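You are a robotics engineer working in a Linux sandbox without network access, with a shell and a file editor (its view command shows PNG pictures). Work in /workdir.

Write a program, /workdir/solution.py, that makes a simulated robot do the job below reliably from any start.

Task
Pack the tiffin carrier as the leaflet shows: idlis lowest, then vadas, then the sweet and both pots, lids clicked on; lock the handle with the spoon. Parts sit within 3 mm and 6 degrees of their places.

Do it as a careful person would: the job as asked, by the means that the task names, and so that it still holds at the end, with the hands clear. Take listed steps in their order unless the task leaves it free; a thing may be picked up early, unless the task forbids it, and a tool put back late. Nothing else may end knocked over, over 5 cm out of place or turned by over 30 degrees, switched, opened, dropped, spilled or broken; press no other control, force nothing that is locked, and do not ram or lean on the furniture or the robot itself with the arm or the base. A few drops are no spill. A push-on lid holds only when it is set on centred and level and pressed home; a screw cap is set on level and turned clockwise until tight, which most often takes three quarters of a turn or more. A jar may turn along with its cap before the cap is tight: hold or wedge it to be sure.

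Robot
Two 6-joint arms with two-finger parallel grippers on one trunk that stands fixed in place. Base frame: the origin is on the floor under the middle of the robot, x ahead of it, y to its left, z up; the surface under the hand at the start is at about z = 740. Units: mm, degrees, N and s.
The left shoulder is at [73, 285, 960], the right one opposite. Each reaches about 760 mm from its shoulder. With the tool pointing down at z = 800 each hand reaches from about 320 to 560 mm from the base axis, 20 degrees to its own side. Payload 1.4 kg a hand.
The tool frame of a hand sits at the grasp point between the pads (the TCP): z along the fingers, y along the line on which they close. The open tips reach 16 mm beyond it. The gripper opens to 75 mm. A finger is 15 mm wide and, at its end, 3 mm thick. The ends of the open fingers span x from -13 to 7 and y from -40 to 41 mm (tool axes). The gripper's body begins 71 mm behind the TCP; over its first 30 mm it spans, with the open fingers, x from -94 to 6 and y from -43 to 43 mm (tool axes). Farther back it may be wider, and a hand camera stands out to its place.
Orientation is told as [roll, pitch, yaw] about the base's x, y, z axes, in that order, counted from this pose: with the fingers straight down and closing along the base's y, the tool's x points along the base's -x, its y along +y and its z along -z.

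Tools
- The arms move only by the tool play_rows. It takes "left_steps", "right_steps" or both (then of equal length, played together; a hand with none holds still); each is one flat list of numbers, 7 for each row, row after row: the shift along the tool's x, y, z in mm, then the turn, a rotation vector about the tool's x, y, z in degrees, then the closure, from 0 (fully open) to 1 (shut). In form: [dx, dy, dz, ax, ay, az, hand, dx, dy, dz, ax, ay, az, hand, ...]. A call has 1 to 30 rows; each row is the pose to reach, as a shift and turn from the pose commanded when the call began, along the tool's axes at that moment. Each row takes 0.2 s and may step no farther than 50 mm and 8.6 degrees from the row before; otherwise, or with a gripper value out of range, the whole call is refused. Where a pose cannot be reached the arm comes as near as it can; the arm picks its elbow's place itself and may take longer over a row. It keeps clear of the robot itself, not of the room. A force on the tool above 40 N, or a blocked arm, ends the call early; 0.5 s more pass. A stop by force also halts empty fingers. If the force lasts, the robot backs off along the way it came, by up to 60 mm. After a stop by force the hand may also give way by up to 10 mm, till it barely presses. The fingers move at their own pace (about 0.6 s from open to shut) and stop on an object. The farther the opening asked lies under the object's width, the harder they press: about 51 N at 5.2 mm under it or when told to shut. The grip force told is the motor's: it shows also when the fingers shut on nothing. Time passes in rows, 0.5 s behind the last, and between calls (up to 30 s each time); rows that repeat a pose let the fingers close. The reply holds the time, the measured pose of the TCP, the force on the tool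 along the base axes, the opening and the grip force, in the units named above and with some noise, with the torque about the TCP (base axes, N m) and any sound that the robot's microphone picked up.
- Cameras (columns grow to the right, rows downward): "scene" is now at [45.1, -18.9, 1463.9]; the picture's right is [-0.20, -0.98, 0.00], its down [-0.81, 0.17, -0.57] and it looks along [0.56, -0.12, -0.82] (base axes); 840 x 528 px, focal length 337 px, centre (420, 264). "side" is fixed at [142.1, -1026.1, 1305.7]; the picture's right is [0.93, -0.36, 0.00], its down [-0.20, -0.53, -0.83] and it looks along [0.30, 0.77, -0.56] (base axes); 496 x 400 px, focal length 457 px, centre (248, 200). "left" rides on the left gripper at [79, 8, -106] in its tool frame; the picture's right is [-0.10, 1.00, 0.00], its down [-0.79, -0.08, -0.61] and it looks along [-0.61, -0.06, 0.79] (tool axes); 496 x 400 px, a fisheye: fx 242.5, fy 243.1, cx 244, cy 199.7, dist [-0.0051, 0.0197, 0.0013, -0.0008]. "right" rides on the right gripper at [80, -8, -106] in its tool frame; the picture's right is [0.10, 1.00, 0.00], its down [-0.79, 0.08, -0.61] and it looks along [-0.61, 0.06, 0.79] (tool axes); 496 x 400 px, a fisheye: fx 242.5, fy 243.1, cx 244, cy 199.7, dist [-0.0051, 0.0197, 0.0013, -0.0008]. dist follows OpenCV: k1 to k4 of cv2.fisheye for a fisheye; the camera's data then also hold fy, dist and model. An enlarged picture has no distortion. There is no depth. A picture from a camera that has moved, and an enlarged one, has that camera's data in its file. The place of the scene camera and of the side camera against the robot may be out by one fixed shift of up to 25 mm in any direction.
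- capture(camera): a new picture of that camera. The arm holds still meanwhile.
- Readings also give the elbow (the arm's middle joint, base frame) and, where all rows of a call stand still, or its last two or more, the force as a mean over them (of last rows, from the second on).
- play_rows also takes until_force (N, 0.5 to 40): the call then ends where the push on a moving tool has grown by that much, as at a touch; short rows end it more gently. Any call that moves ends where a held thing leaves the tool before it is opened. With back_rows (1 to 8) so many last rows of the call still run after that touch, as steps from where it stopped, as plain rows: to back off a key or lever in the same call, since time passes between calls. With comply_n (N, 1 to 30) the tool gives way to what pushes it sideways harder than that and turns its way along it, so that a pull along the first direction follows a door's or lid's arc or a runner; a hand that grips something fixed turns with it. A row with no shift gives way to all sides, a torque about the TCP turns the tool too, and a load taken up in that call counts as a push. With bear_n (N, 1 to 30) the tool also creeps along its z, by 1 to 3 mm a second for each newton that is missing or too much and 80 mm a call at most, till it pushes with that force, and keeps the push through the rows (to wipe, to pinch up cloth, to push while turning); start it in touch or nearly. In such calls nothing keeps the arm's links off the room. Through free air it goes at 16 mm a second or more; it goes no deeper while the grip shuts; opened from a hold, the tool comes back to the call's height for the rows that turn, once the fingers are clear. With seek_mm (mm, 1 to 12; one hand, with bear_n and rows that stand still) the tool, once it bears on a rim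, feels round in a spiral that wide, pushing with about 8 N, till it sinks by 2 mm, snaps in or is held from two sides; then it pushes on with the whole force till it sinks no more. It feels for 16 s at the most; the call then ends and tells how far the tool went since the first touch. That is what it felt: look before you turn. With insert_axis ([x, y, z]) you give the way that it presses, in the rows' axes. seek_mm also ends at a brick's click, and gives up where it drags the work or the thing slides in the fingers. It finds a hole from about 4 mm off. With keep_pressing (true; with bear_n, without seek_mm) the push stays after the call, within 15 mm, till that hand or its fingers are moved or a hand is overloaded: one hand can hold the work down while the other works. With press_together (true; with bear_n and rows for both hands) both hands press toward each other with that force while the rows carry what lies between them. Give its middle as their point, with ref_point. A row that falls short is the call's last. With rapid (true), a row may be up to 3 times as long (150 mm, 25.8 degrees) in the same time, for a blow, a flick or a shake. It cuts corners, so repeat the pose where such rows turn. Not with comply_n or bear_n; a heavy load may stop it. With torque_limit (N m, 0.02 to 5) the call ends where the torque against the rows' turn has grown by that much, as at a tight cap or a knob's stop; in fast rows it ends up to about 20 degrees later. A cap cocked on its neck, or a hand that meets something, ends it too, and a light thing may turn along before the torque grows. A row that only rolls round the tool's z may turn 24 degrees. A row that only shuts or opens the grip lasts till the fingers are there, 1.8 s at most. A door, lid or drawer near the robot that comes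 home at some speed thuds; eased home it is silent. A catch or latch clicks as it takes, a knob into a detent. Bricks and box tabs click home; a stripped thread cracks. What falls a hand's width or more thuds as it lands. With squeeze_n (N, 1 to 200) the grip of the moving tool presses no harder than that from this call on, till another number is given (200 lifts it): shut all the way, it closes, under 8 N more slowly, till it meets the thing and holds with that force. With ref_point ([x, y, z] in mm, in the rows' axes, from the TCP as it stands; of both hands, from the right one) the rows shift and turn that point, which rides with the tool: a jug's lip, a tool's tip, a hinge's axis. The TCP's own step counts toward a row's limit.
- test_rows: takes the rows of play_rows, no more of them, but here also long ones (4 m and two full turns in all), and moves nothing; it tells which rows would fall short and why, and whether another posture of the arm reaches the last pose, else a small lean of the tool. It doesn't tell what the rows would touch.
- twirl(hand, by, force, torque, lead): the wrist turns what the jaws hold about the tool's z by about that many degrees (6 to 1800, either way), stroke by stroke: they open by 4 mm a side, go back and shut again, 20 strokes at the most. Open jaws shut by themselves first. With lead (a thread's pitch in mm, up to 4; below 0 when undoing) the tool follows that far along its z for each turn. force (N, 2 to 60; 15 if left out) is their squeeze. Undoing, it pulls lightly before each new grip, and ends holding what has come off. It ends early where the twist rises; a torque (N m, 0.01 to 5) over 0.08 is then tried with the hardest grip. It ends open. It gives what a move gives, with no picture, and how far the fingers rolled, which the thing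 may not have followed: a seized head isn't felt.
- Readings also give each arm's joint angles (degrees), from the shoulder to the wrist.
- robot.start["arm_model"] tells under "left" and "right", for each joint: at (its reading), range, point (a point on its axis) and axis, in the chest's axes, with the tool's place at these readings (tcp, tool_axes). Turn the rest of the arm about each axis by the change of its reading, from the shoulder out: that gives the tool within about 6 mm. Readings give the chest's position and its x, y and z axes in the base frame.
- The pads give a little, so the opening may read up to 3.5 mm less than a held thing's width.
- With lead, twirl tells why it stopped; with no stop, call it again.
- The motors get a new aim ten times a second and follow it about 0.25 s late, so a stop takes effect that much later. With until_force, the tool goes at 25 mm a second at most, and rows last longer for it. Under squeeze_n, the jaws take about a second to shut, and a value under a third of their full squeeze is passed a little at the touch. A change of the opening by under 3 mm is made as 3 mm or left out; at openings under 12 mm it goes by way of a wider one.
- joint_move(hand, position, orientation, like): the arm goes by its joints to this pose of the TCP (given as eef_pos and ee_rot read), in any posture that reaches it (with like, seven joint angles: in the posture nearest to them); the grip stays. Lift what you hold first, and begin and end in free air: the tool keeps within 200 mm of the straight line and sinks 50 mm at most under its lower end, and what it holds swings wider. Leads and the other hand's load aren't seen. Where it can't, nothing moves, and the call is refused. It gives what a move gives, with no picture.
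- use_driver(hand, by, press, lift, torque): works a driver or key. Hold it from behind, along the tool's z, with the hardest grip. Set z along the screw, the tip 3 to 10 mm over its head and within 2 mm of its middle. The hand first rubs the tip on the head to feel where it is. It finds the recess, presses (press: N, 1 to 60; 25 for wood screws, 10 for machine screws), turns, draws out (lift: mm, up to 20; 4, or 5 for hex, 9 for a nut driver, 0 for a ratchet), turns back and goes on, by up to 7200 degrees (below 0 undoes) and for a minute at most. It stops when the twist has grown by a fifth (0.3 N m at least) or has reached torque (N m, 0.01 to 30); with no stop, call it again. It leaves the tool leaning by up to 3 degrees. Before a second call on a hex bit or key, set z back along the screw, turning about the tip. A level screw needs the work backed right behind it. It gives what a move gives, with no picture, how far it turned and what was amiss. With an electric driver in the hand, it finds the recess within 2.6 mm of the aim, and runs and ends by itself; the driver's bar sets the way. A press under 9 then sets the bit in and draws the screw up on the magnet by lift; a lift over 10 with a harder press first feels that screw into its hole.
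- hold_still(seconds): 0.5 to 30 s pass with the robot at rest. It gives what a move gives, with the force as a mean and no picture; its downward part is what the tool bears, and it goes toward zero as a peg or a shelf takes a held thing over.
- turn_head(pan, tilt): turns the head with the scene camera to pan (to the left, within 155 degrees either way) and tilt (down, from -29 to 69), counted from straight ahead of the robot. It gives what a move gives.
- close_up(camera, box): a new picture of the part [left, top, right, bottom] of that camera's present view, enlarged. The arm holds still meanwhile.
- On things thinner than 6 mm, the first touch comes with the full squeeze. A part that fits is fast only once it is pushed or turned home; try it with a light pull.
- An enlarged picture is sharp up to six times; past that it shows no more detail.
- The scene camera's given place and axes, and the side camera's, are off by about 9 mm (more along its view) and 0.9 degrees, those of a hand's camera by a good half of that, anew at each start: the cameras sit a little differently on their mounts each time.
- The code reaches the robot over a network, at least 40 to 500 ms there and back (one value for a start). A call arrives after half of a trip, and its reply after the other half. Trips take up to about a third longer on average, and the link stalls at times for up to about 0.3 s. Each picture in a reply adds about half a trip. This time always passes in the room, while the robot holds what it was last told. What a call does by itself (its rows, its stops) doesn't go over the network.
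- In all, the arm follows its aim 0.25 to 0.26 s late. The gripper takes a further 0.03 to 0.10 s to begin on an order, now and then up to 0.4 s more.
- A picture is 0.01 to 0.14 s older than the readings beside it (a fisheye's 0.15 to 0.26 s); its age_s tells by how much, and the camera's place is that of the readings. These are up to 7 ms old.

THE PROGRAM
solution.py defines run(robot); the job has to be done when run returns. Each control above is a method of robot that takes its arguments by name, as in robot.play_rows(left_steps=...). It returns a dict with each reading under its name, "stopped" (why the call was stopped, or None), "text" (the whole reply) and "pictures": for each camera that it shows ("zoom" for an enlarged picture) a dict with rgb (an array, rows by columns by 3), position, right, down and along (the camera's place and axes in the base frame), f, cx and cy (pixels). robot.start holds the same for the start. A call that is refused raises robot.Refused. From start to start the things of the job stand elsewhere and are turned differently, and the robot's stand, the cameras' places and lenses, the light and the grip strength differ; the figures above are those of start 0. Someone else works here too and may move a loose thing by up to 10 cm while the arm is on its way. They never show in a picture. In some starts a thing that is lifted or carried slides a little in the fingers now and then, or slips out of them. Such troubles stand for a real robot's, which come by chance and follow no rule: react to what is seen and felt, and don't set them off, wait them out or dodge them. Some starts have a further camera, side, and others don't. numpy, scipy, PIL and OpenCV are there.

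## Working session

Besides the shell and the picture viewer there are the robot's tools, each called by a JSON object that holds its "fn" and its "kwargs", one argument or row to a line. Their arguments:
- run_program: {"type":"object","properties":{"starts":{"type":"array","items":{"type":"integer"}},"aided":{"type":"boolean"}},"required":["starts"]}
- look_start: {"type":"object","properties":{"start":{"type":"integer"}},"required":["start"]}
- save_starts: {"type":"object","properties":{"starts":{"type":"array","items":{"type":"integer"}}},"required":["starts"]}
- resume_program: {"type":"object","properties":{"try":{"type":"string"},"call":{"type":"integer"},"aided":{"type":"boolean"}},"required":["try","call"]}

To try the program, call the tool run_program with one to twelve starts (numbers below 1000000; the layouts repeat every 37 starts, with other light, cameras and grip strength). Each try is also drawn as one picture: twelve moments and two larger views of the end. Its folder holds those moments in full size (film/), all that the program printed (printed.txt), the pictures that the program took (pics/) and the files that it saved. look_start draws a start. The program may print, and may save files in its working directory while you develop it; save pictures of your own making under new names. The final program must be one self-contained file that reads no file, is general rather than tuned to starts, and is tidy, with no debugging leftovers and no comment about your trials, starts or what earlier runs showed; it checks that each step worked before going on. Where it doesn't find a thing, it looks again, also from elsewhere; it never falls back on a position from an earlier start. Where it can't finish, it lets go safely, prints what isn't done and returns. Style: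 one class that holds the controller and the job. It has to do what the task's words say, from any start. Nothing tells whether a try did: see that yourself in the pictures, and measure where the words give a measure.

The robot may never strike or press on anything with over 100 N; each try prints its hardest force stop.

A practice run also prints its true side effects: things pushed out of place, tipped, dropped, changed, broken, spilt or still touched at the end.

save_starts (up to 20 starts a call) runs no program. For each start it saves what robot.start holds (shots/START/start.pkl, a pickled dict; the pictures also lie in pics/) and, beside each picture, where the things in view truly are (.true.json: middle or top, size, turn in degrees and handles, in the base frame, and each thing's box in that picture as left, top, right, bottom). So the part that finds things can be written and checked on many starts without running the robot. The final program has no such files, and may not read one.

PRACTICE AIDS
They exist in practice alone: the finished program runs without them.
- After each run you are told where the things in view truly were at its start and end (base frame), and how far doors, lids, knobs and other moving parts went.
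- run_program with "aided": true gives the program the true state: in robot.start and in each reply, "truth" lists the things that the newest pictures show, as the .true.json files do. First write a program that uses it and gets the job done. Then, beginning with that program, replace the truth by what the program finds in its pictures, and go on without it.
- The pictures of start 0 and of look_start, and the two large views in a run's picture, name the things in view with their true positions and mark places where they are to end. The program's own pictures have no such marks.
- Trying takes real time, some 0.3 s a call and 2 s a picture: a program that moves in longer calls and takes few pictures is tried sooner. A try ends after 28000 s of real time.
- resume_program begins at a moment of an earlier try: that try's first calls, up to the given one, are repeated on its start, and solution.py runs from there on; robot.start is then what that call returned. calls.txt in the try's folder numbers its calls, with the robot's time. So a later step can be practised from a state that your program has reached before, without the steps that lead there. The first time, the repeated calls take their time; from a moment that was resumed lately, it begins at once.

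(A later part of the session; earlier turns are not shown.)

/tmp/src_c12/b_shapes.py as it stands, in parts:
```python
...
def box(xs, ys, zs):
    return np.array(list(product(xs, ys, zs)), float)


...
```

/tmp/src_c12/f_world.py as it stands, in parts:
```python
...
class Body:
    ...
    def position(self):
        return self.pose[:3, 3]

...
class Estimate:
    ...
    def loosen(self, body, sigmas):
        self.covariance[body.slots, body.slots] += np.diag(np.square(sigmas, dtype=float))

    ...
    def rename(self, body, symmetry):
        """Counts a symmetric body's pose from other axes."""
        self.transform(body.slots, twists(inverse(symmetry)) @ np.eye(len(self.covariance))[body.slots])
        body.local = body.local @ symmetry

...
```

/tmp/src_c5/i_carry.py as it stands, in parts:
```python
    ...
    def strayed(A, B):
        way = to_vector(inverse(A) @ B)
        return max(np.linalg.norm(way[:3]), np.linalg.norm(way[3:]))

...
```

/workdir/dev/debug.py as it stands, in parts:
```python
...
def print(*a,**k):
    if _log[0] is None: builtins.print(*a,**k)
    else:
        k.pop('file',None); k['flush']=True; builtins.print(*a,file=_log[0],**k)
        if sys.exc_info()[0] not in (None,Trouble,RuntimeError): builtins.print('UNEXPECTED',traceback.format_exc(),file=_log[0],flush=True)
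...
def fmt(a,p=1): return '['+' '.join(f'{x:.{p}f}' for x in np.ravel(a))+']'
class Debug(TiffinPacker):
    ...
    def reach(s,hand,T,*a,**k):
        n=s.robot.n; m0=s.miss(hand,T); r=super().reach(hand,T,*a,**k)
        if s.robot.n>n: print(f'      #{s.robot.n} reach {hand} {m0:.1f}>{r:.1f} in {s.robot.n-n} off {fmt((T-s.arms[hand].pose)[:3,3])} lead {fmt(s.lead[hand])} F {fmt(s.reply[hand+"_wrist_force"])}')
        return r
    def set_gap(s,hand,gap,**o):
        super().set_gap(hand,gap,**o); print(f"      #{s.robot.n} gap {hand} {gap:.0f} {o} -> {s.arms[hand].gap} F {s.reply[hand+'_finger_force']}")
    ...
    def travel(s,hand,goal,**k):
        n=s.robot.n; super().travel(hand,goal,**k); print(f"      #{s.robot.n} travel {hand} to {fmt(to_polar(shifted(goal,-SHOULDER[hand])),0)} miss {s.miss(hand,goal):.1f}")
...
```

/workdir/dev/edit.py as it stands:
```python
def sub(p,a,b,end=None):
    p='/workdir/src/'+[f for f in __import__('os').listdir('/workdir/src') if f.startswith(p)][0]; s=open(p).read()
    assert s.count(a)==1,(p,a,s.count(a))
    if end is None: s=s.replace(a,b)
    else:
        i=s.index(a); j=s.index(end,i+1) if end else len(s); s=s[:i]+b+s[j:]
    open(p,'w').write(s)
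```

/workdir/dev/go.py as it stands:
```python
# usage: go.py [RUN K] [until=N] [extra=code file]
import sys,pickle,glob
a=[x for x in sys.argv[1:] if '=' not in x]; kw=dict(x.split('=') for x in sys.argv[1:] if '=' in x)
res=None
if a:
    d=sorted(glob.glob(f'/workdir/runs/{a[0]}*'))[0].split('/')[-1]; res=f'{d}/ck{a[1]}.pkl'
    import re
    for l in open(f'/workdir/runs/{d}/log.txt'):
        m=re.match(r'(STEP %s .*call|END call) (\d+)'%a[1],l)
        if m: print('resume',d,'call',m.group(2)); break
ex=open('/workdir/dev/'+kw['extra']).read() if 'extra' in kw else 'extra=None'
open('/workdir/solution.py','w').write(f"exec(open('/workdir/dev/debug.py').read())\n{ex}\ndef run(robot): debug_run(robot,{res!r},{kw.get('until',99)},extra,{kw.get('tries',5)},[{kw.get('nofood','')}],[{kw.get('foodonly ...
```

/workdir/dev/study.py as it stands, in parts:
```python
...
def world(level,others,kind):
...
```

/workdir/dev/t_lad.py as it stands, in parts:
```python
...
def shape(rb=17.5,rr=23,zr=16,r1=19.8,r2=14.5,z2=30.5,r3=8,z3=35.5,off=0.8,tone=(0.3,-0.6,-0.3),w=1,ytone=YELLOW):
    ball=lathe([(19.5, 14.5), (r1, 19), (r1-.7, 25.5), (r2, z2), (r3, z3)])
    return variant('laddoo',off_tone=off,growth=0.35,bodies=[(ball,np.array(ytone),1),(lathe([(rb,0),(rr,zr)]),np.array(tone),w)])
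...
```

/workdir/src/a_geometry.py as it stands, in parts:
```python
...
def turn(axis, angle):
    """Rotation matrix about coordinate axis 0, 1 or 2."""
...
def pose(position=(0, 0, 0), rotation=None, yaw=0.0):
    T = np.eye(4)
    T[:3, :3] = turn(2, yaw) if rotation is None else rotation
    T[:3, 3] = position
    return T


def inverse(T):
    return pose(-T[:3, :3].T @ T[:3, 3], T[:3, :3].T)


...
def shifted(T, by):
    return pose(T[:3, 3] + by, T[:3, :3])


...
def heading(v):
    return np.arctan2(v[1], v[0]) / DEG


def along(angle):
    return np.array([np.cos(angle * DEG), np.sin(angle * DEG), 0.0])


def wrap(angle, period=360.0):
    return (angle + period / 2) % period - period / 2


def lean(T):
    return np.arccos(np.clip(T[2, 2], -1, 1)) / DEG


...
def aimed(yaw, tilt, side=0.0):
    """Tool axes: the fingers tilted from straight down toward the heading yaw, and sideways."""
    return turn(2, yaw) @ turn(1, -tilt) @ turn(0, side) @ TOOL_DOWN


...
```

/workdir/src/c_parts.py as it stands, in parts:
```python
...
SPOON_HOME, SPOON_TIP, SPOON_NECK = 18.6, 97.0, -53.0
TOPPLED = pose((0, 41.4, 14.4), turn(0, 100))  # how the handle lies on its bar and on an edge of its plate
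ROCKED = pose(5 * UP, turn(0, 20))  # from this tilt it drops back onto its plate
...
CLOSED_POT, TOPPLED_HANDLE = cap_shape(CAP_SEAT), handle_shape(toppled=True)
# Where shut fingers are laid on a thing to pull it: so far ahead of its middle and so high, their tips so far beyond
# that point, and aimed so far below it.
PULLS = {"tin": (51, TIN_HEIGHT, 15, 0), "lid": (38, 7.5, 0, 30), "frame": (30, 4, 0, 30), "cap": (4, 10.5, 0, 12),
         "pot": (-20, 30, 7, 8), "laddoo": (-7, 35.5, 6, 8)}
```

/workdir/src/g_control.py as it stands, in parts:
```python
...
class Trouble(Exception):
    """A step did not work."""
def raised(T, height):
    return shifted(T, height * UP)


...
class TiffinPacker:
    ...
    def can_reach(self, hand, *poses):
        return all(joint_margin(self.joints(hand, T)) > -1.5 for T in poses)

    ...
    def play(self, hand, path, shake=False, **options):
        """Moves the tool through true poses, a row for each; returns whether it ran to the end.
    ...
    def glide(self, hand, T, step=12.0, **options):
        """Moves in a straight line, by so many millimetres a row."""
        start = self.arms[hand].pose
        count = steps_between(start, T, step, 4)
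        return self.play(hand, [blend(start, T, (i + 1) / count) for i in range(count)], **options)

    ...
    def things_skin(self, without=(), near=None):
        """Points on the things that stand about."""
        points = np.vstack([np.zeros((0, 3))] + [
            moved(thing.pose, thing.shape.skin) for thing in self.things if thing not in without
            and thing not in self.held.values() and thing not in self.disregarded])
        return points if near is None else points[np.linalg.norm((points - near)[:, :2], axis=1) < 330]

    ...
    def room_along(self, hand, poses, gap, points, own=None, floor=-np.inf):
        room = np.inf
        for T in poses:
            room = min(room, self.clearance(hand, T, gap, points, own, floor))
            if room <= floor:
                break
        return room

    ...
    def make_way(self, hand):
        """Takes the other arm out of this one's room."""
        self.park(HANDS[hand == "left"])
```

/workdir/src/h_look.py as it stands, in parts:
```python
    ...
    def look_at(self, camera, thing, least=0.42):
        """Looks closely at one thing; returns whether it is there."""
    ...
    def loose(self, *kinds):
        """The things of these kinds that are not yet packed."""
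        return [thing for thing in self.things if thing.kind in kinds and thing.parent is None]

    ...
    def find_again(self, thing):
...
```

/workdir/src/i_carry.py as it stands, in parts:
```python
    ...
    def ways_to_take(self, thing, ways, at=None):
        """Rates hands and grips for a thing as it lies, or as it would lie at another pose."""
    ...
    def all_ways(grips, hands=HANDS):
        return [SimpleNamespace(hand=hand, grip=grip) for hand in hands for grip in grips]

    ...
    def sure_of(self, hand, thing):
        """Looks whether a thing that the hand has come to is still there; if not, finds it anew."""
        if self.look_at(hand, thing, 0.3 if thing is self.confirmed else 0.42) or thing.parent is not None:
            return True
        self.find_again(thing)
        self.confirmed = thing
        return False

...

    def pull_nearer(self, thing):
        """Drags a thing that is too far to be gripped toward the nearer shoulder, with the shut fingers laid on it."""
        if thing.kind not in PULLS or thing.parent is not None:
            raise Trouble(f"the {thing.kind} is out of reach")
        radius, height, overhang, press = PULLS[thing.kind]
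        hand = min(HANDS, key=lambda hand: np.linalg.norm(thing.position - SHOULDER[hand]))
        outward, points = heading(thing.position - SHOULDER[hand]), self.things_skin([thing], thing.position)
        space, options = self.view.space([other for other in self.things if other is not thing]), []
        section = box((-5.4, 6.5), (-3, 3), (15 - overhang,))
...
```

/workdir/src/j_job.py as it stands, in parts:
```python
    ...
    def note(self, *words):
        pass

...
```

```bash
cd /workdir; cp -r src /tmp/src_c13; cat > /tmp/e1.py <<'EOF'
exec(open('/workdir/dev/edit.py').read())
sub('c','''# Where shut fingers are laid on a thing to pull it: so far ahead of its middle and so high, their tips so far beyond
# that point, and aimed so far below it.
PULLS = {"tin": (51, TIN_HEIGHT, 15, 0), "lid": (38, 7.5, 0, 30), "frame": (30, 4, 0, 30), "cap": (4, 10.5, 0, 12),
         "pot": (-20, 30, 7, 8), "laddoo": (-7, 35.5, 6, 8)}''',
'''# Where shut fingers are laid on a thing to pull it, the surest way first: so far ahead of its middle and so high,
# their tips so far beyond that point, and aimed so far below it.
PULLS = {"tin": [(51, TIN_HEIGHT, 15, 0)], "lid": [(-11, 23.7, 9, 12), (38, 7.5, 0, 30)], "frame": [(30, 4, 0, 30)],
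         "cap": [(4, 10.5, 0, 12)], "pot": [(-20, 30, 7, 8)], "laddoo": [(-7, 35.5, 6, 8)]}''')
sub('c','turn(0, 100))','turn(0, 102))')
sub('i','''    def pull_nearer(self, thing):''','''    def plan_pull(self, hand, thing, radius, height, overhang):
        """The best stroke of the shut fingers laid on a thing: a function that gives their pose on it, and the move."""
        outward, points = heading(thing.position - SHOULDER[hand]), self.things_skin([thing], thing.position)
        space, options = self.view.space([other for other in self.things if other is not thing]), []
        section = box((-5.4, 6.5), (-3, 3), (15 - overhang,))

        def touch(way, R):
            corners = section @ R.T
            return pose(thing.position + radius * way + height * UP - np.r_[corners[:, :2].mean(0), corners[:, 2].min()], R)

        for off, length in product(range(-45, 46, 15), (20, 35, 55, 80)):
            way = -along(outward + off)
            if space(thing.position + np.outer(np.linspace(10, length, 8), way)).min() < thing.shape.breadth + 5:
                continue
            for tilt, roll in product(range(40, 77, 4), (0, 90, -90)):
                R = aimed(outward, tilt) @ turn(2, roll)
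                stroke = [shifted(touch(way, R), far * way + up * UP) for far in (0, length) for up in (35, 0)]
                room = self.room_along(hand, stroke, 0, points, floor=2)
                if room > 2:
                    gain = min(length, 2 * thing.shape.radius - 10) * np.cos(off * DEG) - 0.1 * length
                    options.append((gain + 3 * min(room, 12) - 0.2 * abs(off) - 0.1 * abs(roll) - 0.1 * tilt,
                                    (partial(touch, way, R), length * way)))
        return max(options, key=lambda option: option[0], default=(0, None))[1]

    def pull_nearer(self, thing):
        """Drags a thing that is too far to be gripped toward the nearer shoulder."""
        hand = min(HANDS, key=lambda hand: np.linalg.norm(thing.position - SHOULDER[hand]))
        for *contact, press in PULLS.get(thing.kind, ()) if thing.parent is None else ():
            plan = self.plan_pull(hand, thing, *contact)
            if plan is not None:
                break
        else:
            raise Trouble(f"the {thing.kind} is out of reach")
        touch, move = plan
        planned = touch()
        self.note("pull", thing.kind, hand, contact, move, wrap(heading(-move) - heading(thing.position - SHOULDER[hand])), lean(planned), planned[2, 1])
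        self.make_way(hand)
        self.set_gap(hand, 0, squeeze_n=10)
        self.travel(hand, raised(planned, 35))
        if not self.sure_of(hand, thing) or strayed(touch(), planned) > 14 or not self.can_reach(hand, touch()):
            return
        self.reach(hand, raised(touch(), 10), within=2)
        start = raised(touch(), -press)
        self.glide(hand, start, step=2)
        self.note("pull touch", self.arms[hand].position - touch()[:3, 3], self.reply[hand + "_wrist_force"])
        self.glide_on = None
        self.play(hand, [shifted(start, share * move) for share in np.linspace(0, 1, 1 + round(np.linalg.norm(move) / 4))[1:]])
        self.note("pulled", self.arms[hand].position - touch()[:3, 3], self.reply[hand + "_wrist_force"])
        self.glide(hand, raised(self.arms[hand].pose, 40), step=6)
        self.world.rename(thing, pose(inverse(thing.pose)[:3, :3] @ move))
        self.world.loosen(thing, [8, 8, 0, 0, 0, 6])
        if not self.look_at(hand, thing):
            self.find_again(thing)
#ENDPULL
    def pull_nearer(self, thing):''')
s=open('/workdir/src/i_carry.py').read()
s=s[:s.index('#ENDPULL')].replace("        self.glide_on = None\n","")
open('/workdir/src/i_carry.py','w').write(s)
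EOF
python /tmp/e1.py; tail -5 src/i_carry.py; head -c 300 src/j_job.py; sed -n 1,60p src/b_shapes.py | grep -n -A12 "FINGER" | head -50; grep -n "FINGER\b\|FINGER =" src/*.py
```

```text
        self.glide(hand, raised(self.arms[hand].pose, 40), step=6)
        self.world.rename(thing, pose(inverse(thing.pose)[:3, :3] @ move))
        self.world.loosen(thing, [8, 8, 0, 0, 0, 6])
        if not self.look_at(hand, thing):
            self.find_again(thing)

    # ------------------------------------------------------------ the job: frame and tins

    def choose(self, kind):
        """The thing that the present step is about: the nearest one of its kind, and the same on a new attempt."""
        if self.current is None:
            self.current = minsrc/b_shapes.py:89:FINGER = [np.vstack(pair) for pair in zip(FINGER_SECTIONS, FINGER_SECTIONS[1:])]
src/b_shapes.py:93:FINGER_PLANES, PALM_PLANES = (np.array([planes_of(solid) for solid in solids]) for solids in (FINGER, PALM))
src/b_shapes.py:141:FORK = np.array([(skin_of(FINGER[0], 1.2) + [0, FORK_GAP / 2, 0]) * side for side in (1, MIRROR)])
src/g_control.py:35:        self.fields = DistanceField(FINGER, 1.5), DistanceField(PALM + CAMERA_ARM, 3.0)
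```

```bash
cd /workdir; sed -n 75,142p src/b_shapes.py; cat dev/mock.py | head -60
```

```text
    points = np.vstack([corners] + points)
    return points[np.unique((points / (0.6 * step)).round(), axis=0, return_index=True)[1]]


def moved_planes(T, planes):
    normals = planes[..., :3] @ T[:3, :3].T
    return np.concatenate([normals, (planes[..., 3] - normals @ T[:3, 3])[..., None]], -1)


# ---------------------------------------------------------------- the gripper, in the tool's axes
# One finger is given with its pad at y = 0; the other is its mirror image.

FINGER_SECTIONS = [box((back, 6.5), (0, thick), (z,)) for z, back, thick in (
    (15, -5.4, 2.8), (-11.6, -28.8, 7.6), (-26, -41, 13.6), (-40, -57, 19.5), (-50, -95, 22.5), (-68, -95, 24))]
FINGER = [np.vstack(pair) for pair in zip(FINGER_SECTIONS, FINGER_SECTIONS[1:])]
PALM = [box((-94, 6), (-43, 43), (-68, -84)), box((-94, -72), (-20, 20), (-83, -105)),
        np.vstack([circle(29, z, 12, (-44, 0)) for z in (-83, -205)])]
CAMERA_ARM = [box((-16, 75), (-12, 12), (-125, -108)), box((68, 106), (-22, 22), (-136, -98))]
FINGER_PLANES, PALM_PLANES = (np.array([planes_of(solid) for solid in solids]) for solids in (FINGER, PALM))
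MIRROR = np.array([1, -1, 1])


def gripper_planes(gap):
    finger = moved_planes(pose((0, gap / 2, 0)), FINGER_PLANES)
    return np.concatenate([finger, finger * np.r_[MIRROR, 1], PALM_PLANES])


def gripper_corners(gap):
    finger = np.vstack(FINGER_SECTIONS) + [0, gap / 2, 0]
    return np.vstack([finger, finger * MIRROR] + PALM + CAMERA_ARM)


def finger_outline(gap):
    """The edges of the fingers that their own camera sees sharply."""
    tip, knee, root = [5.25, 2.79, 14.04], [5.31, 7.64, -13.2], [5.19, 22.3, -48.17]
    pad, corner, back = [4.47, 0.25, 14.84], [-8.26, -0.28, 11.44], [-42.4, 1.54, -26.94]
    rows = np.array([np.r_[a, b, outward, 0, 0, 0, DARK, 1] for a, b, outward in (
        (tip, knee, (0, 1, 0)), (knee, root, (0, 1, 0)), (pad, corner, (0, -1, 0)), (corner, back, (0, -1, 0)),
        (tip, pad, UP))])
    rows[:, [1, 4]] += gap / 2
    return SimpleNamespace(edges=np.vstack([rows, rows * np.r_[np.tile(MIRROR, 4), 1, 1, 1, 1]]), bodies=[],
                           growth=0.1, off_tone=0.0)


class DistanceField:
    """How far points are from a set of convex solids, up to a range."""
    RANGE = 40.0

    def __init__(self, solids, step):
        corners = np.vstack(solids)
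        self.low, self.high, self.step = corners.min(0) - self.RANGE, corners.max(0) + self.RANGE, step
        grid = np.stack(np.meshgrid(*map(np.arange, self.low, self.high + step, [step] * 3), indexing="ij"), -1)
        planes = np.array([planes_of(solid) for solid in solids])
        flat = np.array([(planes[..., :3] @ layer.reshape(-1, 3).T + planes[..., 3:]).max(1).min(0)
                         for layer in grid]).reshape(grid.shape[:3])
        self.values = np.where(flat > 0, np.maximum(flat, (ndimage.distance_transform_edt(flat > 0) - 1) * step), flat)

    def nearest(self, points):
        points = points[((points > self.low) & (points < self.high)).all(1)]
        return ndimage.map_coordinates(self.values, ((points - self.low) / self.step).T, order=1).min(initial=self.RANGE)


GRIPPER_SKIN = np.vstack([skin_of(solid, 12) for solid in PALM + CAMERA_ARM + [
    np.vstack(FINGER_SECTIONS[::3]) * [1, side, 1] + [0, side * FULL_GAP / 4, 0] for side in (-1, 1)]])
BALL = unit([point for point in box(*[np.linspace(-1, 1, 5)] * 3) if np.abs(point).max() == 1])
FORK_GAP = 13.0  # the opening at which both fingertips push a cake
FORK = np.array([(skin_of(FINGER[0], 1.2) + [0, FORK_GAP / 2, 0]) * side for side in (1, MIRROR)])
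FINGERTIP = (3.5, 15)  # x and z of the point with which shut fingers press
# perfect robot, no pictures: tests the planning alone
exec(open('/workdir/dev/core.py').read())
import types
_mod=types.ModuleType('tiffin_dev'); sys.modules['tiffin_dev']=_mod
for _c in (Body,Arm,Estimate,PlanView): _c.__module__='tiffin_dev'; setattr(_mod,_c.__name__,_c)
Body.__getstate__=lambda s:{k:v for k,v in s.__dict__.items() if k!='shape'}
def _bs(s,d): s.__dict__.update(d); s.shape=SHAPES.get(s.kind)
Body.__setstate__=_bs
class Mock(TiffinPacker):
    def __init__(s,n,verbose):
        class R: start=pickle.load(open(f'/workdir/shots/{n}/start.pkl','rb'))
        super().__init__(R); s.n=n; s.reply=dict(s.reply); s.v=verbose; s.log=[]; s.rows=0
    def play(s,hand,path,**o):
        q=s.joints(hand,path[-1]); s.rows+=len(path)
        m=min(joint_margin(s.joints(hand,T)) for T in path)
        if m<0: s.log.append(f'LIMIT{m:.0f}')
        s.arms[hand].read=q; s.lead[hand]*=0; s.arms[hand].correct(); return True
    def set_gap(s,hand,gap,**o): s.arms[hand].gap=max(gap,s.w if 'squeeze_n' in o else 0); s.w=0
    def look(s,c,things,*a,**k): return things
    def look_at(s,*a,**k): return True
    def calibrate(s,h): pass
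    def travel(s,hand,goal,**k):
        try: super().travel(hand,goal,**k)
        except Trouble:
            pickle.dump((hand,goal,{k:v for k,v in s.__dict__.items() if k not in('robot','fields','set_gap')}),open(f'/tmp/trav{s.n}.pkl','wb')); raise
    def shut_on(s,hand,thing): s.arms[hand].gap=thing.shape.width; return True
    def press(s,cap):
        h=super().press(cap); s.snapped=True; cap.local[:2,3]+=[-1.5*np.sign(-cap.local[0,3])*-1-1,2.8]; return h
    def take(s,thing,way):
        sg=s.set_gap
        def f(hand,gap,**o): s.w=thing.shape.width; sg(hand,gap,**o)
        s.set_gap=f; P=to_polar(way.grip)
        s.log.append(f"{thing.kind}:{way.hand[0]}{P[4]:.0f}/{P[5]:.0f}({way.take_room:.0f},{way.put_room:.0f})")
        r=super().take(thing,way); del s.set_gap; return r
    def pull_nearer(s,t): s.log.append('PULL'); super().pull_nearer(t)
    def seat(s,h,p,d=0,trims=0): return super().seat(h,p,0)
    def put_on_table(s,hand,place): s.log.append(f'>[{place[0,3]:.0f},{place[1,3]:.0f},{heading(place[:,0]):.0f}]'); super().put_on_table(hand,place)
    def note(s,*a):
        if a[0]=='pull': s.log.append(f'<{a[1]},{a[2][0]},{a[3]},off{a[4]:.0f},t{180-a[5]:.0f},r{a[6]:.1f}>')
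        if a[0]=='shift': s.log.append(f'shift{a[3]:.1f}')
        if a[0]=='touch': s.log.append(f't{a[1][0]}{a[2]:.1f}<{wrap(a[3][0]-heading(s.frame.pose[:,0])):.0f},{a[3][1]:.0f},{a[3][2]:.0f}>')
    def find_all(s):
        L,top=pickle.load(open(f'/workdir/dev/layout{s.n}.pkl','rb'))
        s.view=PlanView.__new__(PlanView); s.view.top=top
        for k,T in L: s.things.append(s.world.add(Body(trued(T),kind=k),np.ones(6)*.1))
        s.frame=s.loose('frame')[0]
if __name__=='__main__':
    import traceback
    for n in map(int,sys.argv[1:]):
        J=Mock(n,True); t0=time.time(); J.w=0
        try:
            for nm,st in J.steps(): J.current=None; J.tried=[]; st()
        except Trouble as e: J.log.append('TROUBLE '+str(e)+' @'+'/'.join(f.name for f in traceback.extract_tb(e.__traceback__)[2:]))
        print(n,f'{time.time()-t0:.0f}s rows',J.rows,' '.join(J.log),flush=True)
```

```bash
cd /workdir; cat > dev/x_pull.py <<'EOF'
def extra(J):
    lid=J.loose('lid')[0]
    for k in range(3):
        ways=J.ways_to_take(lid,J.all_ways(lid.shape.grips))
        print('   ROOM',max([w.take_room for w in ways]+[0]),fmt(lid.position))
        if k and max([w.take_room for w in ways]+[0])>3: break
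        p=lid.position.copy(); J.pull_nearer(lid); print('   LID MOVED',lid.position-p)
EOF
python dev/go.py until=2 extra=x_pull.py; python dev/build.py /tmp/sol_test.py
```

```text
2529 lines; longest 136 ; over 130: 3
```

{"fn": "run_program", "kwargs": {
  "starts": [14,49,38,56]
}}

```text
start 14: the program ran to its end; ended at 122 s after 69 calls; force stops 0; side effects: none; picture: runs/038_start14/film.png
truly, at the start (base frame, mm): tiffin frame middle [547.0, -155.0, 833.0], turned -86.0 degrees; tiffin tin middle [588.0, 23.0, 766.0], turned 169.0 degrees; tiffin tin middle [601.0, -330.0, 766.0], turned 147.0 degrees; tiffin tin middle [598.0, 216.0, 766.0], turned -118.0 degrees; idli middle [434.0, 248.0, 755.0], turned -94.0 degrees; vada middle [356.0, 253.0, 754.0], turned -94.0 degrees; idli middle [429.0, 171.0, 755.0], turned -94.0 degrees; vada middle [351.0, 175.0, 754.0], turned -94.0 degrees; idli middle [424.0, 93.0, 755.0], turned -94.0 degrees; vada middle [346.0, 98.0, 754.0], turned -94.0 degrees; chutney pot middle [301.0, -475.0, 755.0], turned 179.0 degrees; chutney pot middle [435.0, -110.0, 755.0], turned 83.0 degrees; laddoo sweet middle [349.0, -53.0, 758.0], turned -24.0 degrees; tiffin lid middle [635.0, -564.0, 752.0], turned -68.0 degrees; carrying handle middle [455.0, -566.0, 765.0], turned -67.0 degrees; tiffin spoon middle [372.0, -502.0, 754.0], turned -95.0 degrees
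truly, at the end (base frame, mm): tiffin frame middle [547.0, -155.0, 833.0], turned -86.0 degrees; tiffin tin middle [588.0, 23.0, 766.0], turned 169.0 degrees; tiffin tin middle [601.0, -330.0, 766.0], turned 147.0 degrees; tiffin tin middle [598.0, 216.0, 766.0], turned -118.0 degrees; idli middle [434.0, 248.0, 755.0], turned -94.0 degrees; vada middle [356.0, 253.0, 754.0], turned -94.0 degrees; idli middle [429.0, 171.0, 755.0], turned -94.0 degrees; vada middle [351.0, 175.0, 754.0], turned -94.0 degrees; idli middle [424.0, 93.0, 755.0], turned -94.0 degrees; vada middle [346.0, 98.0, 754.0], turned -94.0 degrees; chutney pot middle [301.0, -475.0, 755.0], turned 179.0 degrees; chutney pot middle [435.0, -110.0, 755.0], turned 83.0 degrees; laddoo sweet middle [349.0, -53.0, 758.0], turned -24.0 degrees; tiffin lid middle [581.0, -521.0, 752.0], turned -67.0 degrees; carrying handle middle [455.0, -566.0, 765.0], turned -67.0 degrees; tiffin spoon middle [372.0, -502.0, 754.0], turned -95.0 degrees

start 49: the program ran to its end; ended at 116 s after 69 calls; force stops 0; side effects: none; picture: runs/038_start49/film.png
truly, at the start (base frame, mm): tiffin frame middle [665.0, -193.0, 833.0], turned 173.0 degrees; tiffin tin middle [644.0, -20.0, 766.0], turned -102.0 degrees; tiffin tin middle [583.0, -383.0, 766.0], turned -6.0 degrees; tiffin tin middle [715.0, 167.0, 766.0], turned -169.0 degrees; idli middle [502.0, 174.0, 755.0], turned -91.0 degrees; vada middle [424.0, 175.0, 754.0], turned -91.0 degrees; idli middle [501.0, 96.0, 755.0], turned -91.0 degrees; vada middle [423.0, 97.0, 754.0], turned -91.0 degrees; idli middle [500.0, 18.0, 755.0], turned -91.0 degrees; vada middle [422.0, 19.0, 754.0], turned -91.0 degrees; chutney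 pot middle [501.0, -268.0, 755.0], turned 113.0 degrees; chutney pot middle [422.0, -326.0, 755.0], turned 86.0 degrees; laddoo sweet middle [461.0, -175.0, 758.0], turned -34.0 degrees; tiffin lid middle [718.0, -614.0, 752.0], turned 145.0 degrees; carrying handle middle [450.0, -547.0, 765.0], turned 98.0 degrees; tiffin spoon middle [331.0, -585.0, 754.0], turned -95.0 degrees
truly, at the end (base frame, mm): tiffin frame middle [665.0, -193.0, 833.0], turned 173.0 degrees; tiffin tin middle [644.0, -20.0, 766.0], turned -102.0 degrees; tiffin tin middle [583.0, -383.0, 766.0], turned -6.0 degrees; tiffin tin middle [715.0, 167.0, 766.0], turned -169.0 degrees; idli middle [502.0, 174.0, 755.0], turned -91.0 degrees; vada middle [424.0, 175.0, 754.0], turned -91.0 degrees; idli middle [501.0, 96.0, 755.0], turned -91.0 degrees; vada middle [423.0, 97.0, 754.0], turned -91.0 degrees; idli middle [500.0, 18.0, 755.0], turned -91.0 degrees; vada middle [422.0, 19.0, 754.0], turned -91.0 degrees; chutney pot middle [501.0, -268.0, 755.0], turned 113.0 degrees; chutney pot middle [422.0, -326.0, 755.0], turned 86.0 degrees; laddoo sweet middle [461.0, -175.0, 758.0], turned -34.0 degrees; tiffin lid middle [648.0, -598.0, 752.0], turned 145.0 degrees; carrying handle middle [450.0, -547.0, 765.0], turned 98.0 degrees; tiffin spoon middle [331.0, -585.0, 754.0], turned -95.0 degrees

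start 38: the program ran to its end; ended at 118 s after 69 calls; force stops 0; side effects: none; picture: runs/038_start38/film.png
truly, at the start (base frame, mm): tiffin frame middle [556.0, -135.0, 833.0], turned -173.0 degrees; tiffin tin middle [645.0, 53.0, 766.0], turned -177.0 degrees; tiffin tin middle [667.0, -326.0, 766.0], turned -141.0 degrees; tiffin tin middle [635.0, 285.0, 766.0], turned -23.0 degrees; idli middle [475.0, 275.0, 755.0], turned -91.0 degrees; vada middle [397.0, 276.0, 754.0], turned -91.0 degrees; idli middle [474.0, 197.0, 755.0], turned -91.0 degrees; vada middle [396.0, 198.0, 754.0], turned -91.0 degrees; idli middle [472.0, 119.0, 755.0], turned -91.0 degrees; vada middle [394.0, 120.0, 754.0], turned -91.0 degrees; chutney pot middle [354.0, -136.0, 755.0], turned 155.0 degrees; chutney pot middle [513.0, -445.0, 755.0], turned -68.0 degrees; laddoo sweet middle [432.0, -196.0, 758.0], turned 21.0 degrees; tiffin lid middle [751.0, -512.0, 752.0], turned -8.0 degrees; carrying handle middle [507.0, -587.0, 765.0], turned 36.0 degrees; tiffin spoon middle [403.0, -490.0, 754.0], turned -92.0 degrees
truly, at the end (base frame, mm): tiffin frame middle [556.0, -135.0, 833.0], turned -173.0 degrees; tiffin tin middle [645.0, 53.0, 766.0], turned -177.0 degrees; tiffin tin middle [667.0, -326.0, 766.0], turned -141.0 degrees; tiffin tin middle [635.0, 285.0, 766.0], turned -23.0 degrees; idli middle [475.0, 275.0, 755.0], turned -91.0 degrees; vada middle [397.0, 276.0, 754.0], turned -91.0 degrees; idli middle [474.0, 197.0, 755.0], turned -91.0 degrees; vada middle [396.0, 198.0, 754.0], turned -91.0 degrees; idli middle [472.0, 119.0, 755.0], turned -91.0 degrees; vada middle [394.0, 120.0, 754.0], turned -91.0 degrees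; chutney pot middle [354.0, -136.0, 755.0], turned 155.0 degrees; chutney pot middle [513.0, -445.0, 755.0], turned -68.0 degrees; laddoo sweet middle [432.0, -196.0, 758.0], turned 21.0 degrees; tiffin lid middle [693.0, -490.0, 752.0], turned -7.0 degrees; carrying handle middle [507.0, -587.0, 765.0], turned 36.0 degrees; tiffin spoon middle [403.0, -490.0, 754.0], turned -92.0 degrees

start 56: the program ran to its end; ended at 125 s after 71 calls; force stops 0; side effects: none; picture: runs/038_start56/film.png
truly, at the start (base frame, mm): tiffin frame middle [543.0, -250.0, 833.0], turned 174.0 degrees; tiffin tin middle [388.0, -171.0, 766.0], turned 178.0 degrees; tiffin tin middle [549.0, -409.0, 766.0], turned 172.0 degrees; tiffin tin middle [644.0, 6.0, 766.0], turned 8.0 degrees; idli middle [431.0, 158.0, 755.0], turned -100.0 degrees; vada middle [354.0, 172.0, 754.0], turned -100.0 degrees; idli middle [417.0, 81.0, 755.0], turned -100.0 degrees; vada middle [340.0, 95.0, 754.0], turned -100.0 degrees; idli middle [403.0, 5.0, 755.0], turned -100.0 degrees; vada middle [326.0, 18.0, 754.0], turned -100.0 degrees; chutney pot middle [428.0, -316.0, 755.0], turned -163.0 degrees; chutney pot middle [324.0, -393.0, 755.0], turned -67.0 degrees; laddoo sweet middle [268.0, -199.0, 758.0], turned -69.0 degrees; tiffin lid middle [644.0, -688.0, 752.0], turned -14.0 degrees; carrying handle middle [443.0, -518.0, 765.0], turned 169.0 degrees; tiffin spoon middle [361.0, -661.0, 754.0], turned -91.0 degrees
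truly, at the end (base frame, mm): tiffin frame middle [543.0, -250.0, 833.0], turned 174.0 degrees; tiffin tin middle [388.0, -171.0, 766.0], turned 178.0 degrees; tiffin tin middle [549.0, -409.0, 766.0], turned 172.0 degrees; tiffin tin middle [644.0, 6.0, 766.0], turned 8.0 degrees; idli middle [431.0, 158.0, 755.0], turned -100.0 degrees; vada middle [354.0, 172.0, 754.0], turned -100.0 degrees; idli middle [417.0, 81.0, 755.0], turned -100.0 degrees; vada middle [340.0, 95.0, 754.0], turned -100.0 degrees; idli middle [403.0, 5.0, 755.0], turned -100.0 degrees; vada middle [326.0, 18.0, 754.0], turned -100.0 degrees; chutney pot middle [428.0, -316.0, 755.0], turned -163.0 degrees; chutney pot middle [324.0, -393.0, 755.0], turned -67.0 degrees; laddoo sweet middle [268.0, -199.0, 758.0], turned -69.0 degrees; tiffin lid middle [587.0, -646.0, 752.0], turned -13.0 degrees; carrying handle middle [443.0, -518.0, 765.0], turned 169.0 degrees; tiffin spoon middle [361.0, -661.0, 754.0], turned -91.0 degrees
```

```bash
cd /workdir; grep -h -E "pull|LID MOVED|ROOM|TROUBLE|STOPPED" runs/038*/log.txt | cut -c1-200
```

```text
   ROOM 35.64623997257797 [633.1 -566.9 740.0]
   #61 NOTE pull lid right [-11, 23.7, 9] [-61.31 51.40 -0.00] -15.00 140.00 0.00
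   #66 NOTE pull touch [3.77 -1.66 -2.31] [1.1, -0.7, 0.6]
   #67 NOTE pulled [-50.86 44.31 -1.92] [0.7, -0.8, 1.6]
   LID MOVED [-59.26  45.35  -0.01]
   ROOM 39.0 [573.8 -521.6 740.0]
   ROOM 0 [728.8 -538.5 740.0]
   #59 NOTE pull lid right [-11, 23.7, 9] [-75.35 26.87 -0.00] 0.00 124.00 0.83
   #66 NOTE pull touch [3.39 -1.56 -1.05] [-1.1, 0.1, 0.2]
   #67 NOTE pulled [-65.65 23.39 3.74] [2.6, -0.1, 0.5]
   LID MOVED [-61.77  25.28   0.03]
   ROOM 19.879175907134368 [667.1 -513.2 740.0]
   ROOM 0 [724.0 -609.8 740.0]
   #60 NOTE pull lid right [-11, 23.7, 9] [-78.78 13.91 -0.00] 15.00 112.00 0.93
   #66 NOTE pull touch [1.07 -2.17 -0.62] [-4.0, 2.4, 3.2]
   #67 NOTE pulled [-71.71 13.44 0.65] [1.8, -1.1, 0.3]
   LID MOVED [-73.03  15.34   0.06]
   ROOM 19.89769486542116 [651.0 -594.4 740.0]
   ROOM 0 [658.3 -692.2 740.0]
   #61 NOTE pull lid right [-11, 23.7, 9] [-66.91 43.85 -0.00] 0.00 128.00 0.79
   #68 NOTE pull touch [2.55 -1.49 -0.31] [-0.1, -0.7, 0.9]
   #69 NOTE pulled [-57.84 39.86 1.74] [1.9, -1.0, 0.6]
   LID MOVED [-58.04  41.45   0.  ]
   ROOM 34.77176299518665 [600.3 -650.7 740.0]
```

```bash
cd /workdir; python dev/go.py; ls runs | sed 's/.*start//' | sort -n | uniq | tr '\n' ' '
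```

```text
0 1 2 3 4 5 6 7 8 9 10 11 12 13 14 16 17 18 37 38 41 49 52 55 56 74 77 92 93 
```

{"fn": "run_program", "kwargs": {
  "starts": [42,43,44,46]
}}

```text
start 42: the program ran to its end; ended at 1831 s after 748 calls; force stops 0; side effects: none; picture: runs/039_start42/film.png
truly, at the start (base frame, mm): tiffin frame middle [613.0, -226.0, 833.0], turned -91.0 degrees; tiffin tin middle [391.0, -150.0, 766.0], turned -15.0 degrees; tiffin tin middle [583.0, -397.0, 766.0], turned 60.0 degrees; tiffin tin middle [608.0, 45.0, 766.0], turned 101.0 degrees; idli middle [424.0, 226.0, 755.0], turned -97.0 degrees; vada middle [347.0, 236.0, 754.0], turned -97.0 degrees; idli middle [414.0, 149.0, 755.0], turned -97.0 degrees; vada middle [337.0, 159.0, 754.0], turned -97.0 degrees; idli middle [404.0, 71.0, 755.0], turned -97.0 degrees; vada middle [327.0, 82.0, 754.0], turned -97.0 degrees; chutney pot middle [274.0, -117.0, 755.0], turned 0.0 degrees; chutney pot middle [259.0, -200.0, 755.0], turned 59.0 degrees; laddoo sweet middle [522.0, -111.0, 758.0], turned 19.0 degrees; tiffin lid middle [591.0, -614.0, 752.0], turned 169.0 degrees; carrying handle middle [403.0, -552.0, 765.0], turned 119.0 degrees; tiffin spoon middle [266.0, -556.0, 754.0], turned -90.0 degrees
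truly, at the end (base frame, mm): tiffin frame middle [405.0, -86.0, 833.0], turned -124.0 degrees; tiffin tin middle [405.0, -87.0, 770.0], turned 56.0 degrees; tiffin tin middle [406.0, -86.0, 862.0], turned 56.0 degrees; tiffin tin middle [405.0, -86.0, 816.0], turned 56.0 degrees; idli middle [382.0, -69.0, 761.0], turned -108.0 degrees; vada middle [380.0, -71.0, 806.0], turned -84.0 degrees; idli middle [430.0, -74.0, 761.0], turned -131.0 degrees; vada middle [431.0, -73.0, 806.0], turned -119.0 degrees; idli middle [401.0, -116.0, 761.0], turned -103.0 degrees; vada middle [401.0, -117.0, 806.0], turned -114.0 degrees; chutney pot middle [274.0, -117.0, 755.0], turned 0.0 degrees; chutney pot middle [259.0, -200.0, 755.0], turned 59.0 degrees; laddoo sweet middle [506.0, -151.0, 758.0], turned 29.0 degrees; tiffin lid middle [591.0, -614.0, 752.0], turned 169.0 degrees; carrying handle middle [403.0, -552.0, 765.0], turned 119.0 degrees; tiffin spoon middle [266.0, -556.0, 754.0], turned -90.0 degrees
FAILED RuntimeError('gave up at the sweet')

start 43: the program ran to its end; ended at 1890 s after 812 calls; force stops 0; side effects: none; picture: runs/039_start43/film.png
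truly, at the start (base frame, mm): tiffin frame middle [455.0, -168.0, 833.0], turned 90.0 degrees; tiffin tin middle [570.0, -3.0, 766.0], turned -169.0 degrees; tiffin tin middle [483.0, -364.0, 766.0], turned 23.0 degrees; tiffin tin middle [545.0, 275.0, 766.0], turned -27.0 degrees; idli middle [382.0, 266.0, 755.0], turned -90.0 degrees; vada middle [304.0, 266.0, 754.0], turned -90.0 degrees; idli middle [383.0, 188.0, 755.0], turned -90.0 degrees; vada middle [305.0, 188.0, 754.0], turned -90.0 degrees; idli middle [383.0, 110.0, 755.0], turned -90.0 degrees; vada middle [305.0, 110.0, 754.0], turned -90.0 degrees; chutney pot middle [319.0, -88.0, 755.0], turned -7.0 degrees; chutney pot middle [391.0, -54.0, 755.0], turned -65.0 degrees; laddoo sweet middle [643.0, -260.0, 758.0], turned 144.0 degrees; tiffin lid middle [612.0, -556.0, 752.0], turned -57.0 degrees; carrying handle middle [430.0, -595.0, 765.0], turned -98.0 degrees; tiffin spoon middle [316.0, -541.0, 754.0], turned -104.0 degrees
truly, at the end (base frame, mm): tiffin frame middle [434.0, -74.0, 833.0], turned 58.0 degrees; tiffin tin middle [434.0, -74.0, 770.0], turned -122.0 degrees; tiffin tin middle [434.0, -74.0, 816.0], turned 58.0 degrees; tiffin tin middle [434.0, -75.0, 862.0], turned -122.0 degrees; idli middle [457.0, -91.0, 761.0], turned -121.0 degrees; vada middle [459.0, -91.0, 806.0], turned -66.0 degrees; idli middle [407.0, -88.0, 761.0], turned -102.0 degrees; vada middle [406.0, -87.0, 806.0], turned -78.0 degrees; idli middle [435.0, -43.0, 761.0], turned -60.0 degrees; vada middle [435.0, -44.0, 806.0], turned 14.0 degrees; chutney pot middle [435.0, -45.0, 857.0], turned 42.0 degrees; chutney pot middle [505.0, -250.0, 761.0], turned -167.0 degrees; laddoo sweet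 middle [458.0, -89.0, 860.0], turned 112.0 degrees; tiffin lid middle [612.0, -556.0, 752.0], turned -57.0 degrees; carrying handle middle [430.0, -595.0, 765.0], turned -98.0 degrees; tiffin spoon middle [316.0, -541.0, 754.0], turned -104.0 degrees
FAILED RuntimeError('gave up at the second pot')

start 44: the program ran to its end; ended at 2442 s after 1080 calls; force stops 0; side effects: none; picture: runs/039_start44/film.png
truly, at the start (base frame, mm): tiffin frame middle [452.0, -195.0, 833.0], turned 93.0 degrees; tiffin tin middle [577.0, -35.0, 766.0], turned 20.0 degrees; tiffin tin middle [584.0, -360.0, 766.0], turned -21.0 degrees; tiffin tin middle [576.0, 191.0, 766.0], turned 116.0 degrees; idli middle [376.0, 152.0, 755.0], turned -84.0 degrees; vada middle [299.0, 144.0, 754.0], turned -84.0 degrees; idli middle [385.0, 74.0, 755.0], turned -84.0 degrees; vada middle [307.0, 66.0, 754.0], turned -84.0 degrees; idli middle [393.0, -3.0, 755.0], turned -84.0 degrees; vada middle [315.0, -11.0, 754.0], turned -84.0 degrees; chutney pot middle [610.0, -175.0, 755.0], turned -145.0 degrees; chutney pot middle [308.0, -148.0, 755.0], turned 151.0 degrees; laddoo sweet middle [331.0, -258.0, 758.0], turned 154.0 degrees; tiffin lid middle [559.0, -575.0, 752.0], turned 70.0 degrees; carrying handle middle [375.0, -562.0, 765.0], turned -85.0 degrees; tiffin spoon middle [306.0, -549.0, 754.0], turned -89.0 degrees
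truly, at the end (base frame, mm): tiffin frame middle [371.0, -142.0, 833.0], turned 60.0 degrees; tiffin tin middle [372.0, -141.0, 770.0], turned 60.0 degrees; tiffin tin middle [371.0, -142.0, 816.0], turned 60.0 degrees; tiffin tin middle [371.0, -141.0, 862.0], turned 60.0 degrees; idli middle [397.0, -158.0, 761.0], turned -84.0 degrees; vada middle [395.0, -157.0, 806.0], turned 6.0 degrees; idli middle [347.0, -155.0, 761.0], turned -102.0 degrees; vada middle [344.0, -157.0, 806.0], turned -75.0 degrees; idli middle [371.0, -112.0, 761.0], turned 34.0 degrees; vada middle [370.0, -112.0, 806.0], turned -58.0 degrees; chutney pot middle [347.0, -154.0, 857.0], turned -124.0 degrees; chutney pot middle [373.0, -110.0, 857.0], turned -168.0 degrees; laddoo sweet middle [396.0, -156.0, 860.0], turned 74.0 degrees; tiffin lid middle [372.0, -141.0, 894.0], turned 130.0 degrees; carrying handle middle [371.0, -141.0, 931.0], turned 60.0 degrees; tiffin spoon middle [361.0, -157.0, 912.0], turned -120.0 degrees

start 46: the program ran to its end; ended at 2823 s after 1181 calls; force stops 0; side effects: none; picture: runs/039_start46/film.png
truly, at the start (base frame, mm): tiffin frame middle [683.0, -65.0, 833.0], turned 179.0 degrees; tiffin tin middle [714.0, 91.0, 766.0], turned 92.0 degrees; tiffin tin middle [636.0, -293.0, 766.0], turned -164.0 degrees; tiffin tin middle [758.0, 275.0, 766.0], turned 97.0 degrees; idli middle [505.0, 308.0, 755.0], turned -91.0 degrees; vada middle [427.0, 310.0, 754.0], turned -91.0 degrees; idli middle [504.0, 230.0, 755.0], turned -91.0 degrees; vada middle [426.0, 232.0, 754.0], turned -91.0 degrees; idli middle [503.0, 152.0, 755.0], turned -91.0 degrees; vada middle [425.0, 154.0, 754.0], turned -91.0 degrees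; chutney pot middle [503.0, 32.0, 755.0], turned -162.0 degrees; chutney pot middle [427.0, -87.0, 755.0], turned 58.0 degrees; laddoo sweet middle [600.0, 128.0, 758.0], turned -125.0 degrees; tiffin lid middle [646.0, -551.0, 752.0], turned -46.0 degrees; carrying handle middle [476.0, -301.0, 765.0], turned 71.0 degrees; tiffin spoon middle [471.0, -497.0, 754.0], turned -86.0 degrees
truly, at the end (base frame, mm): tiffin frame middle [387.0, 10.0, 833.0], turned -109.0 degrees; tiffin tin middle [387.0, 9.0, 770.0], turned 71.0 degrees; tiffin tin middle [387.0, 11.0, 816.0], turned -109.0 degrees; tiffin tin middle [387.0, 10.0, 862.0], turned 71.0 degrees; idli middle [415.0, 0.0, 761.0], turned -111.0 degrees; vada middle [414.0, 1.0, 806.0], turned -111.0 degrees; idli middle [366.0, -10.0, 761.0], turned -102.0 degrees; vada middle [366.0, -9.0, 806.0], turned -107.0 degrees; idli middle [382.0, 40.0, 761.0], turned -51.0 degrees; vada middle [382.0, 41.0, 806.0], turned -87.0 degrees; chutney pot middle [366.0, -10.0, 857.0], turned -83.0 degrees; chutney pot middle [382.0, 41.0, 857.0], turned 40.0 degrees; laddoo sweet middle [416.0, 0.0, 860.0], turned -123.0 degrees; tiffin lid middle [388.0, 11.0, 894.0], turned 14.0 degrees; carrying handle middle [387.0, 11.0, 931.0], turned 71.0 degrees; tiffin spoon middle [381.0, -8.0, 912.0], turned -109.0 degrees
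```

```bash
cd /workdir; for s in 42 43 44 46; do echo == $s; grep -E "TROUBLE|RECOVER|STOPPED|UNEXP|^END" runs/039_start$s/log.txt | cut -c1-250; done
```

```text
== 42
   #228 STOPPED play_rows: stopped in row 4 (left hand): the held thing left the tool; the commanded pose is now the measured one
   TROUBLE the idli slipped out of the fingers @ lift_clear/glide/play/send/send/check_hold
  #229 RECOVER 1
   #708 STOPPED play_rows: stopped in row 7 (right hand): the held thing left the tool; the commanded pose is now the measured one
   TROUBLE the laddoo slipped out of the fingers @ travel/travel/play/send/send/check_hold
  #709 RECOVER 2
   TROUBLE lost the laddoo @ debug_run/attempt/recover/recover/find_fallen/find_again
  #721 RECOVER 3
   TROUBLE lost the laddoo @ debug_run/attempt/recover/recover/find_fallen/find_again
  #730 RECOVER 4
   TROUBLE lost the laddoo @ debug_run/attempt/recover/recover/find_fallen/find_again
  #739 RECOVER 5
   TROUBLE lost the laddoo @ debug_run/attempt/recover/recover/find_fallen/find_again
== 43
   #595 STOPPED play_rows: stopped in row 5 (left hand): the held thing left the tool; the commanded pose is now the measured one
   TROUBLE the tin slipped out of the fingers @ travel/travel/play/send/send/check_hold
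  #596 RECOVER 1
   #748 STOPPED play_rows: stopped in row 9 (right hand): the held thing left the tool; the commanded pose is now the measured one
   TROUBLE the pot slipped out of the fingers @ travel/travel/play/send/send/check_hold
  #749 RECOVER 2
   TROUBLE lost the pot @ debug_run/attempt/recover/recover/find_fallen/find_again
  #767 RECOVER 3
   TROUBLE lost the pot @ debug_run/attempt/recover/recover/find_fallen/find_again
  #782 RECOVER 4
   TROUBLE lost the pot @ debug_run/attempt/recover/recover/find_fallen/find_again
  #797 RECOVER 5
   TROUBLE lost the pot @ debug_run/attempt/recover/recover/find_fallen/find_again
== 44
END call 1080 t 2442 real 4399
== 46
   #428 STOPPED play_rows: stopped in row 7 (left hand): the held thing left the tool; the commanded pose is now the measured one
   TROUBLE the vada slipped out of the fingers @ travel/travel/play/send/send/check_hold
  #429 RECOVER 1
   #926 STOPPED play_rows: stopped in row 8 (right hand): the held thing left the tool; the commanded pose is now the measured one
   TROUBLE the lid slipped out of the fingers @ travel/travel/play/send/send/check_hold
  #927 RECOVER 2
   TROUBLE the spoon is out of reach @ debug_run/attempt/thread_spoon/fetch/move_aside/pull_nearer
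  #1078 RECOVER 3
END call 1181 t 2823 real 5114
```

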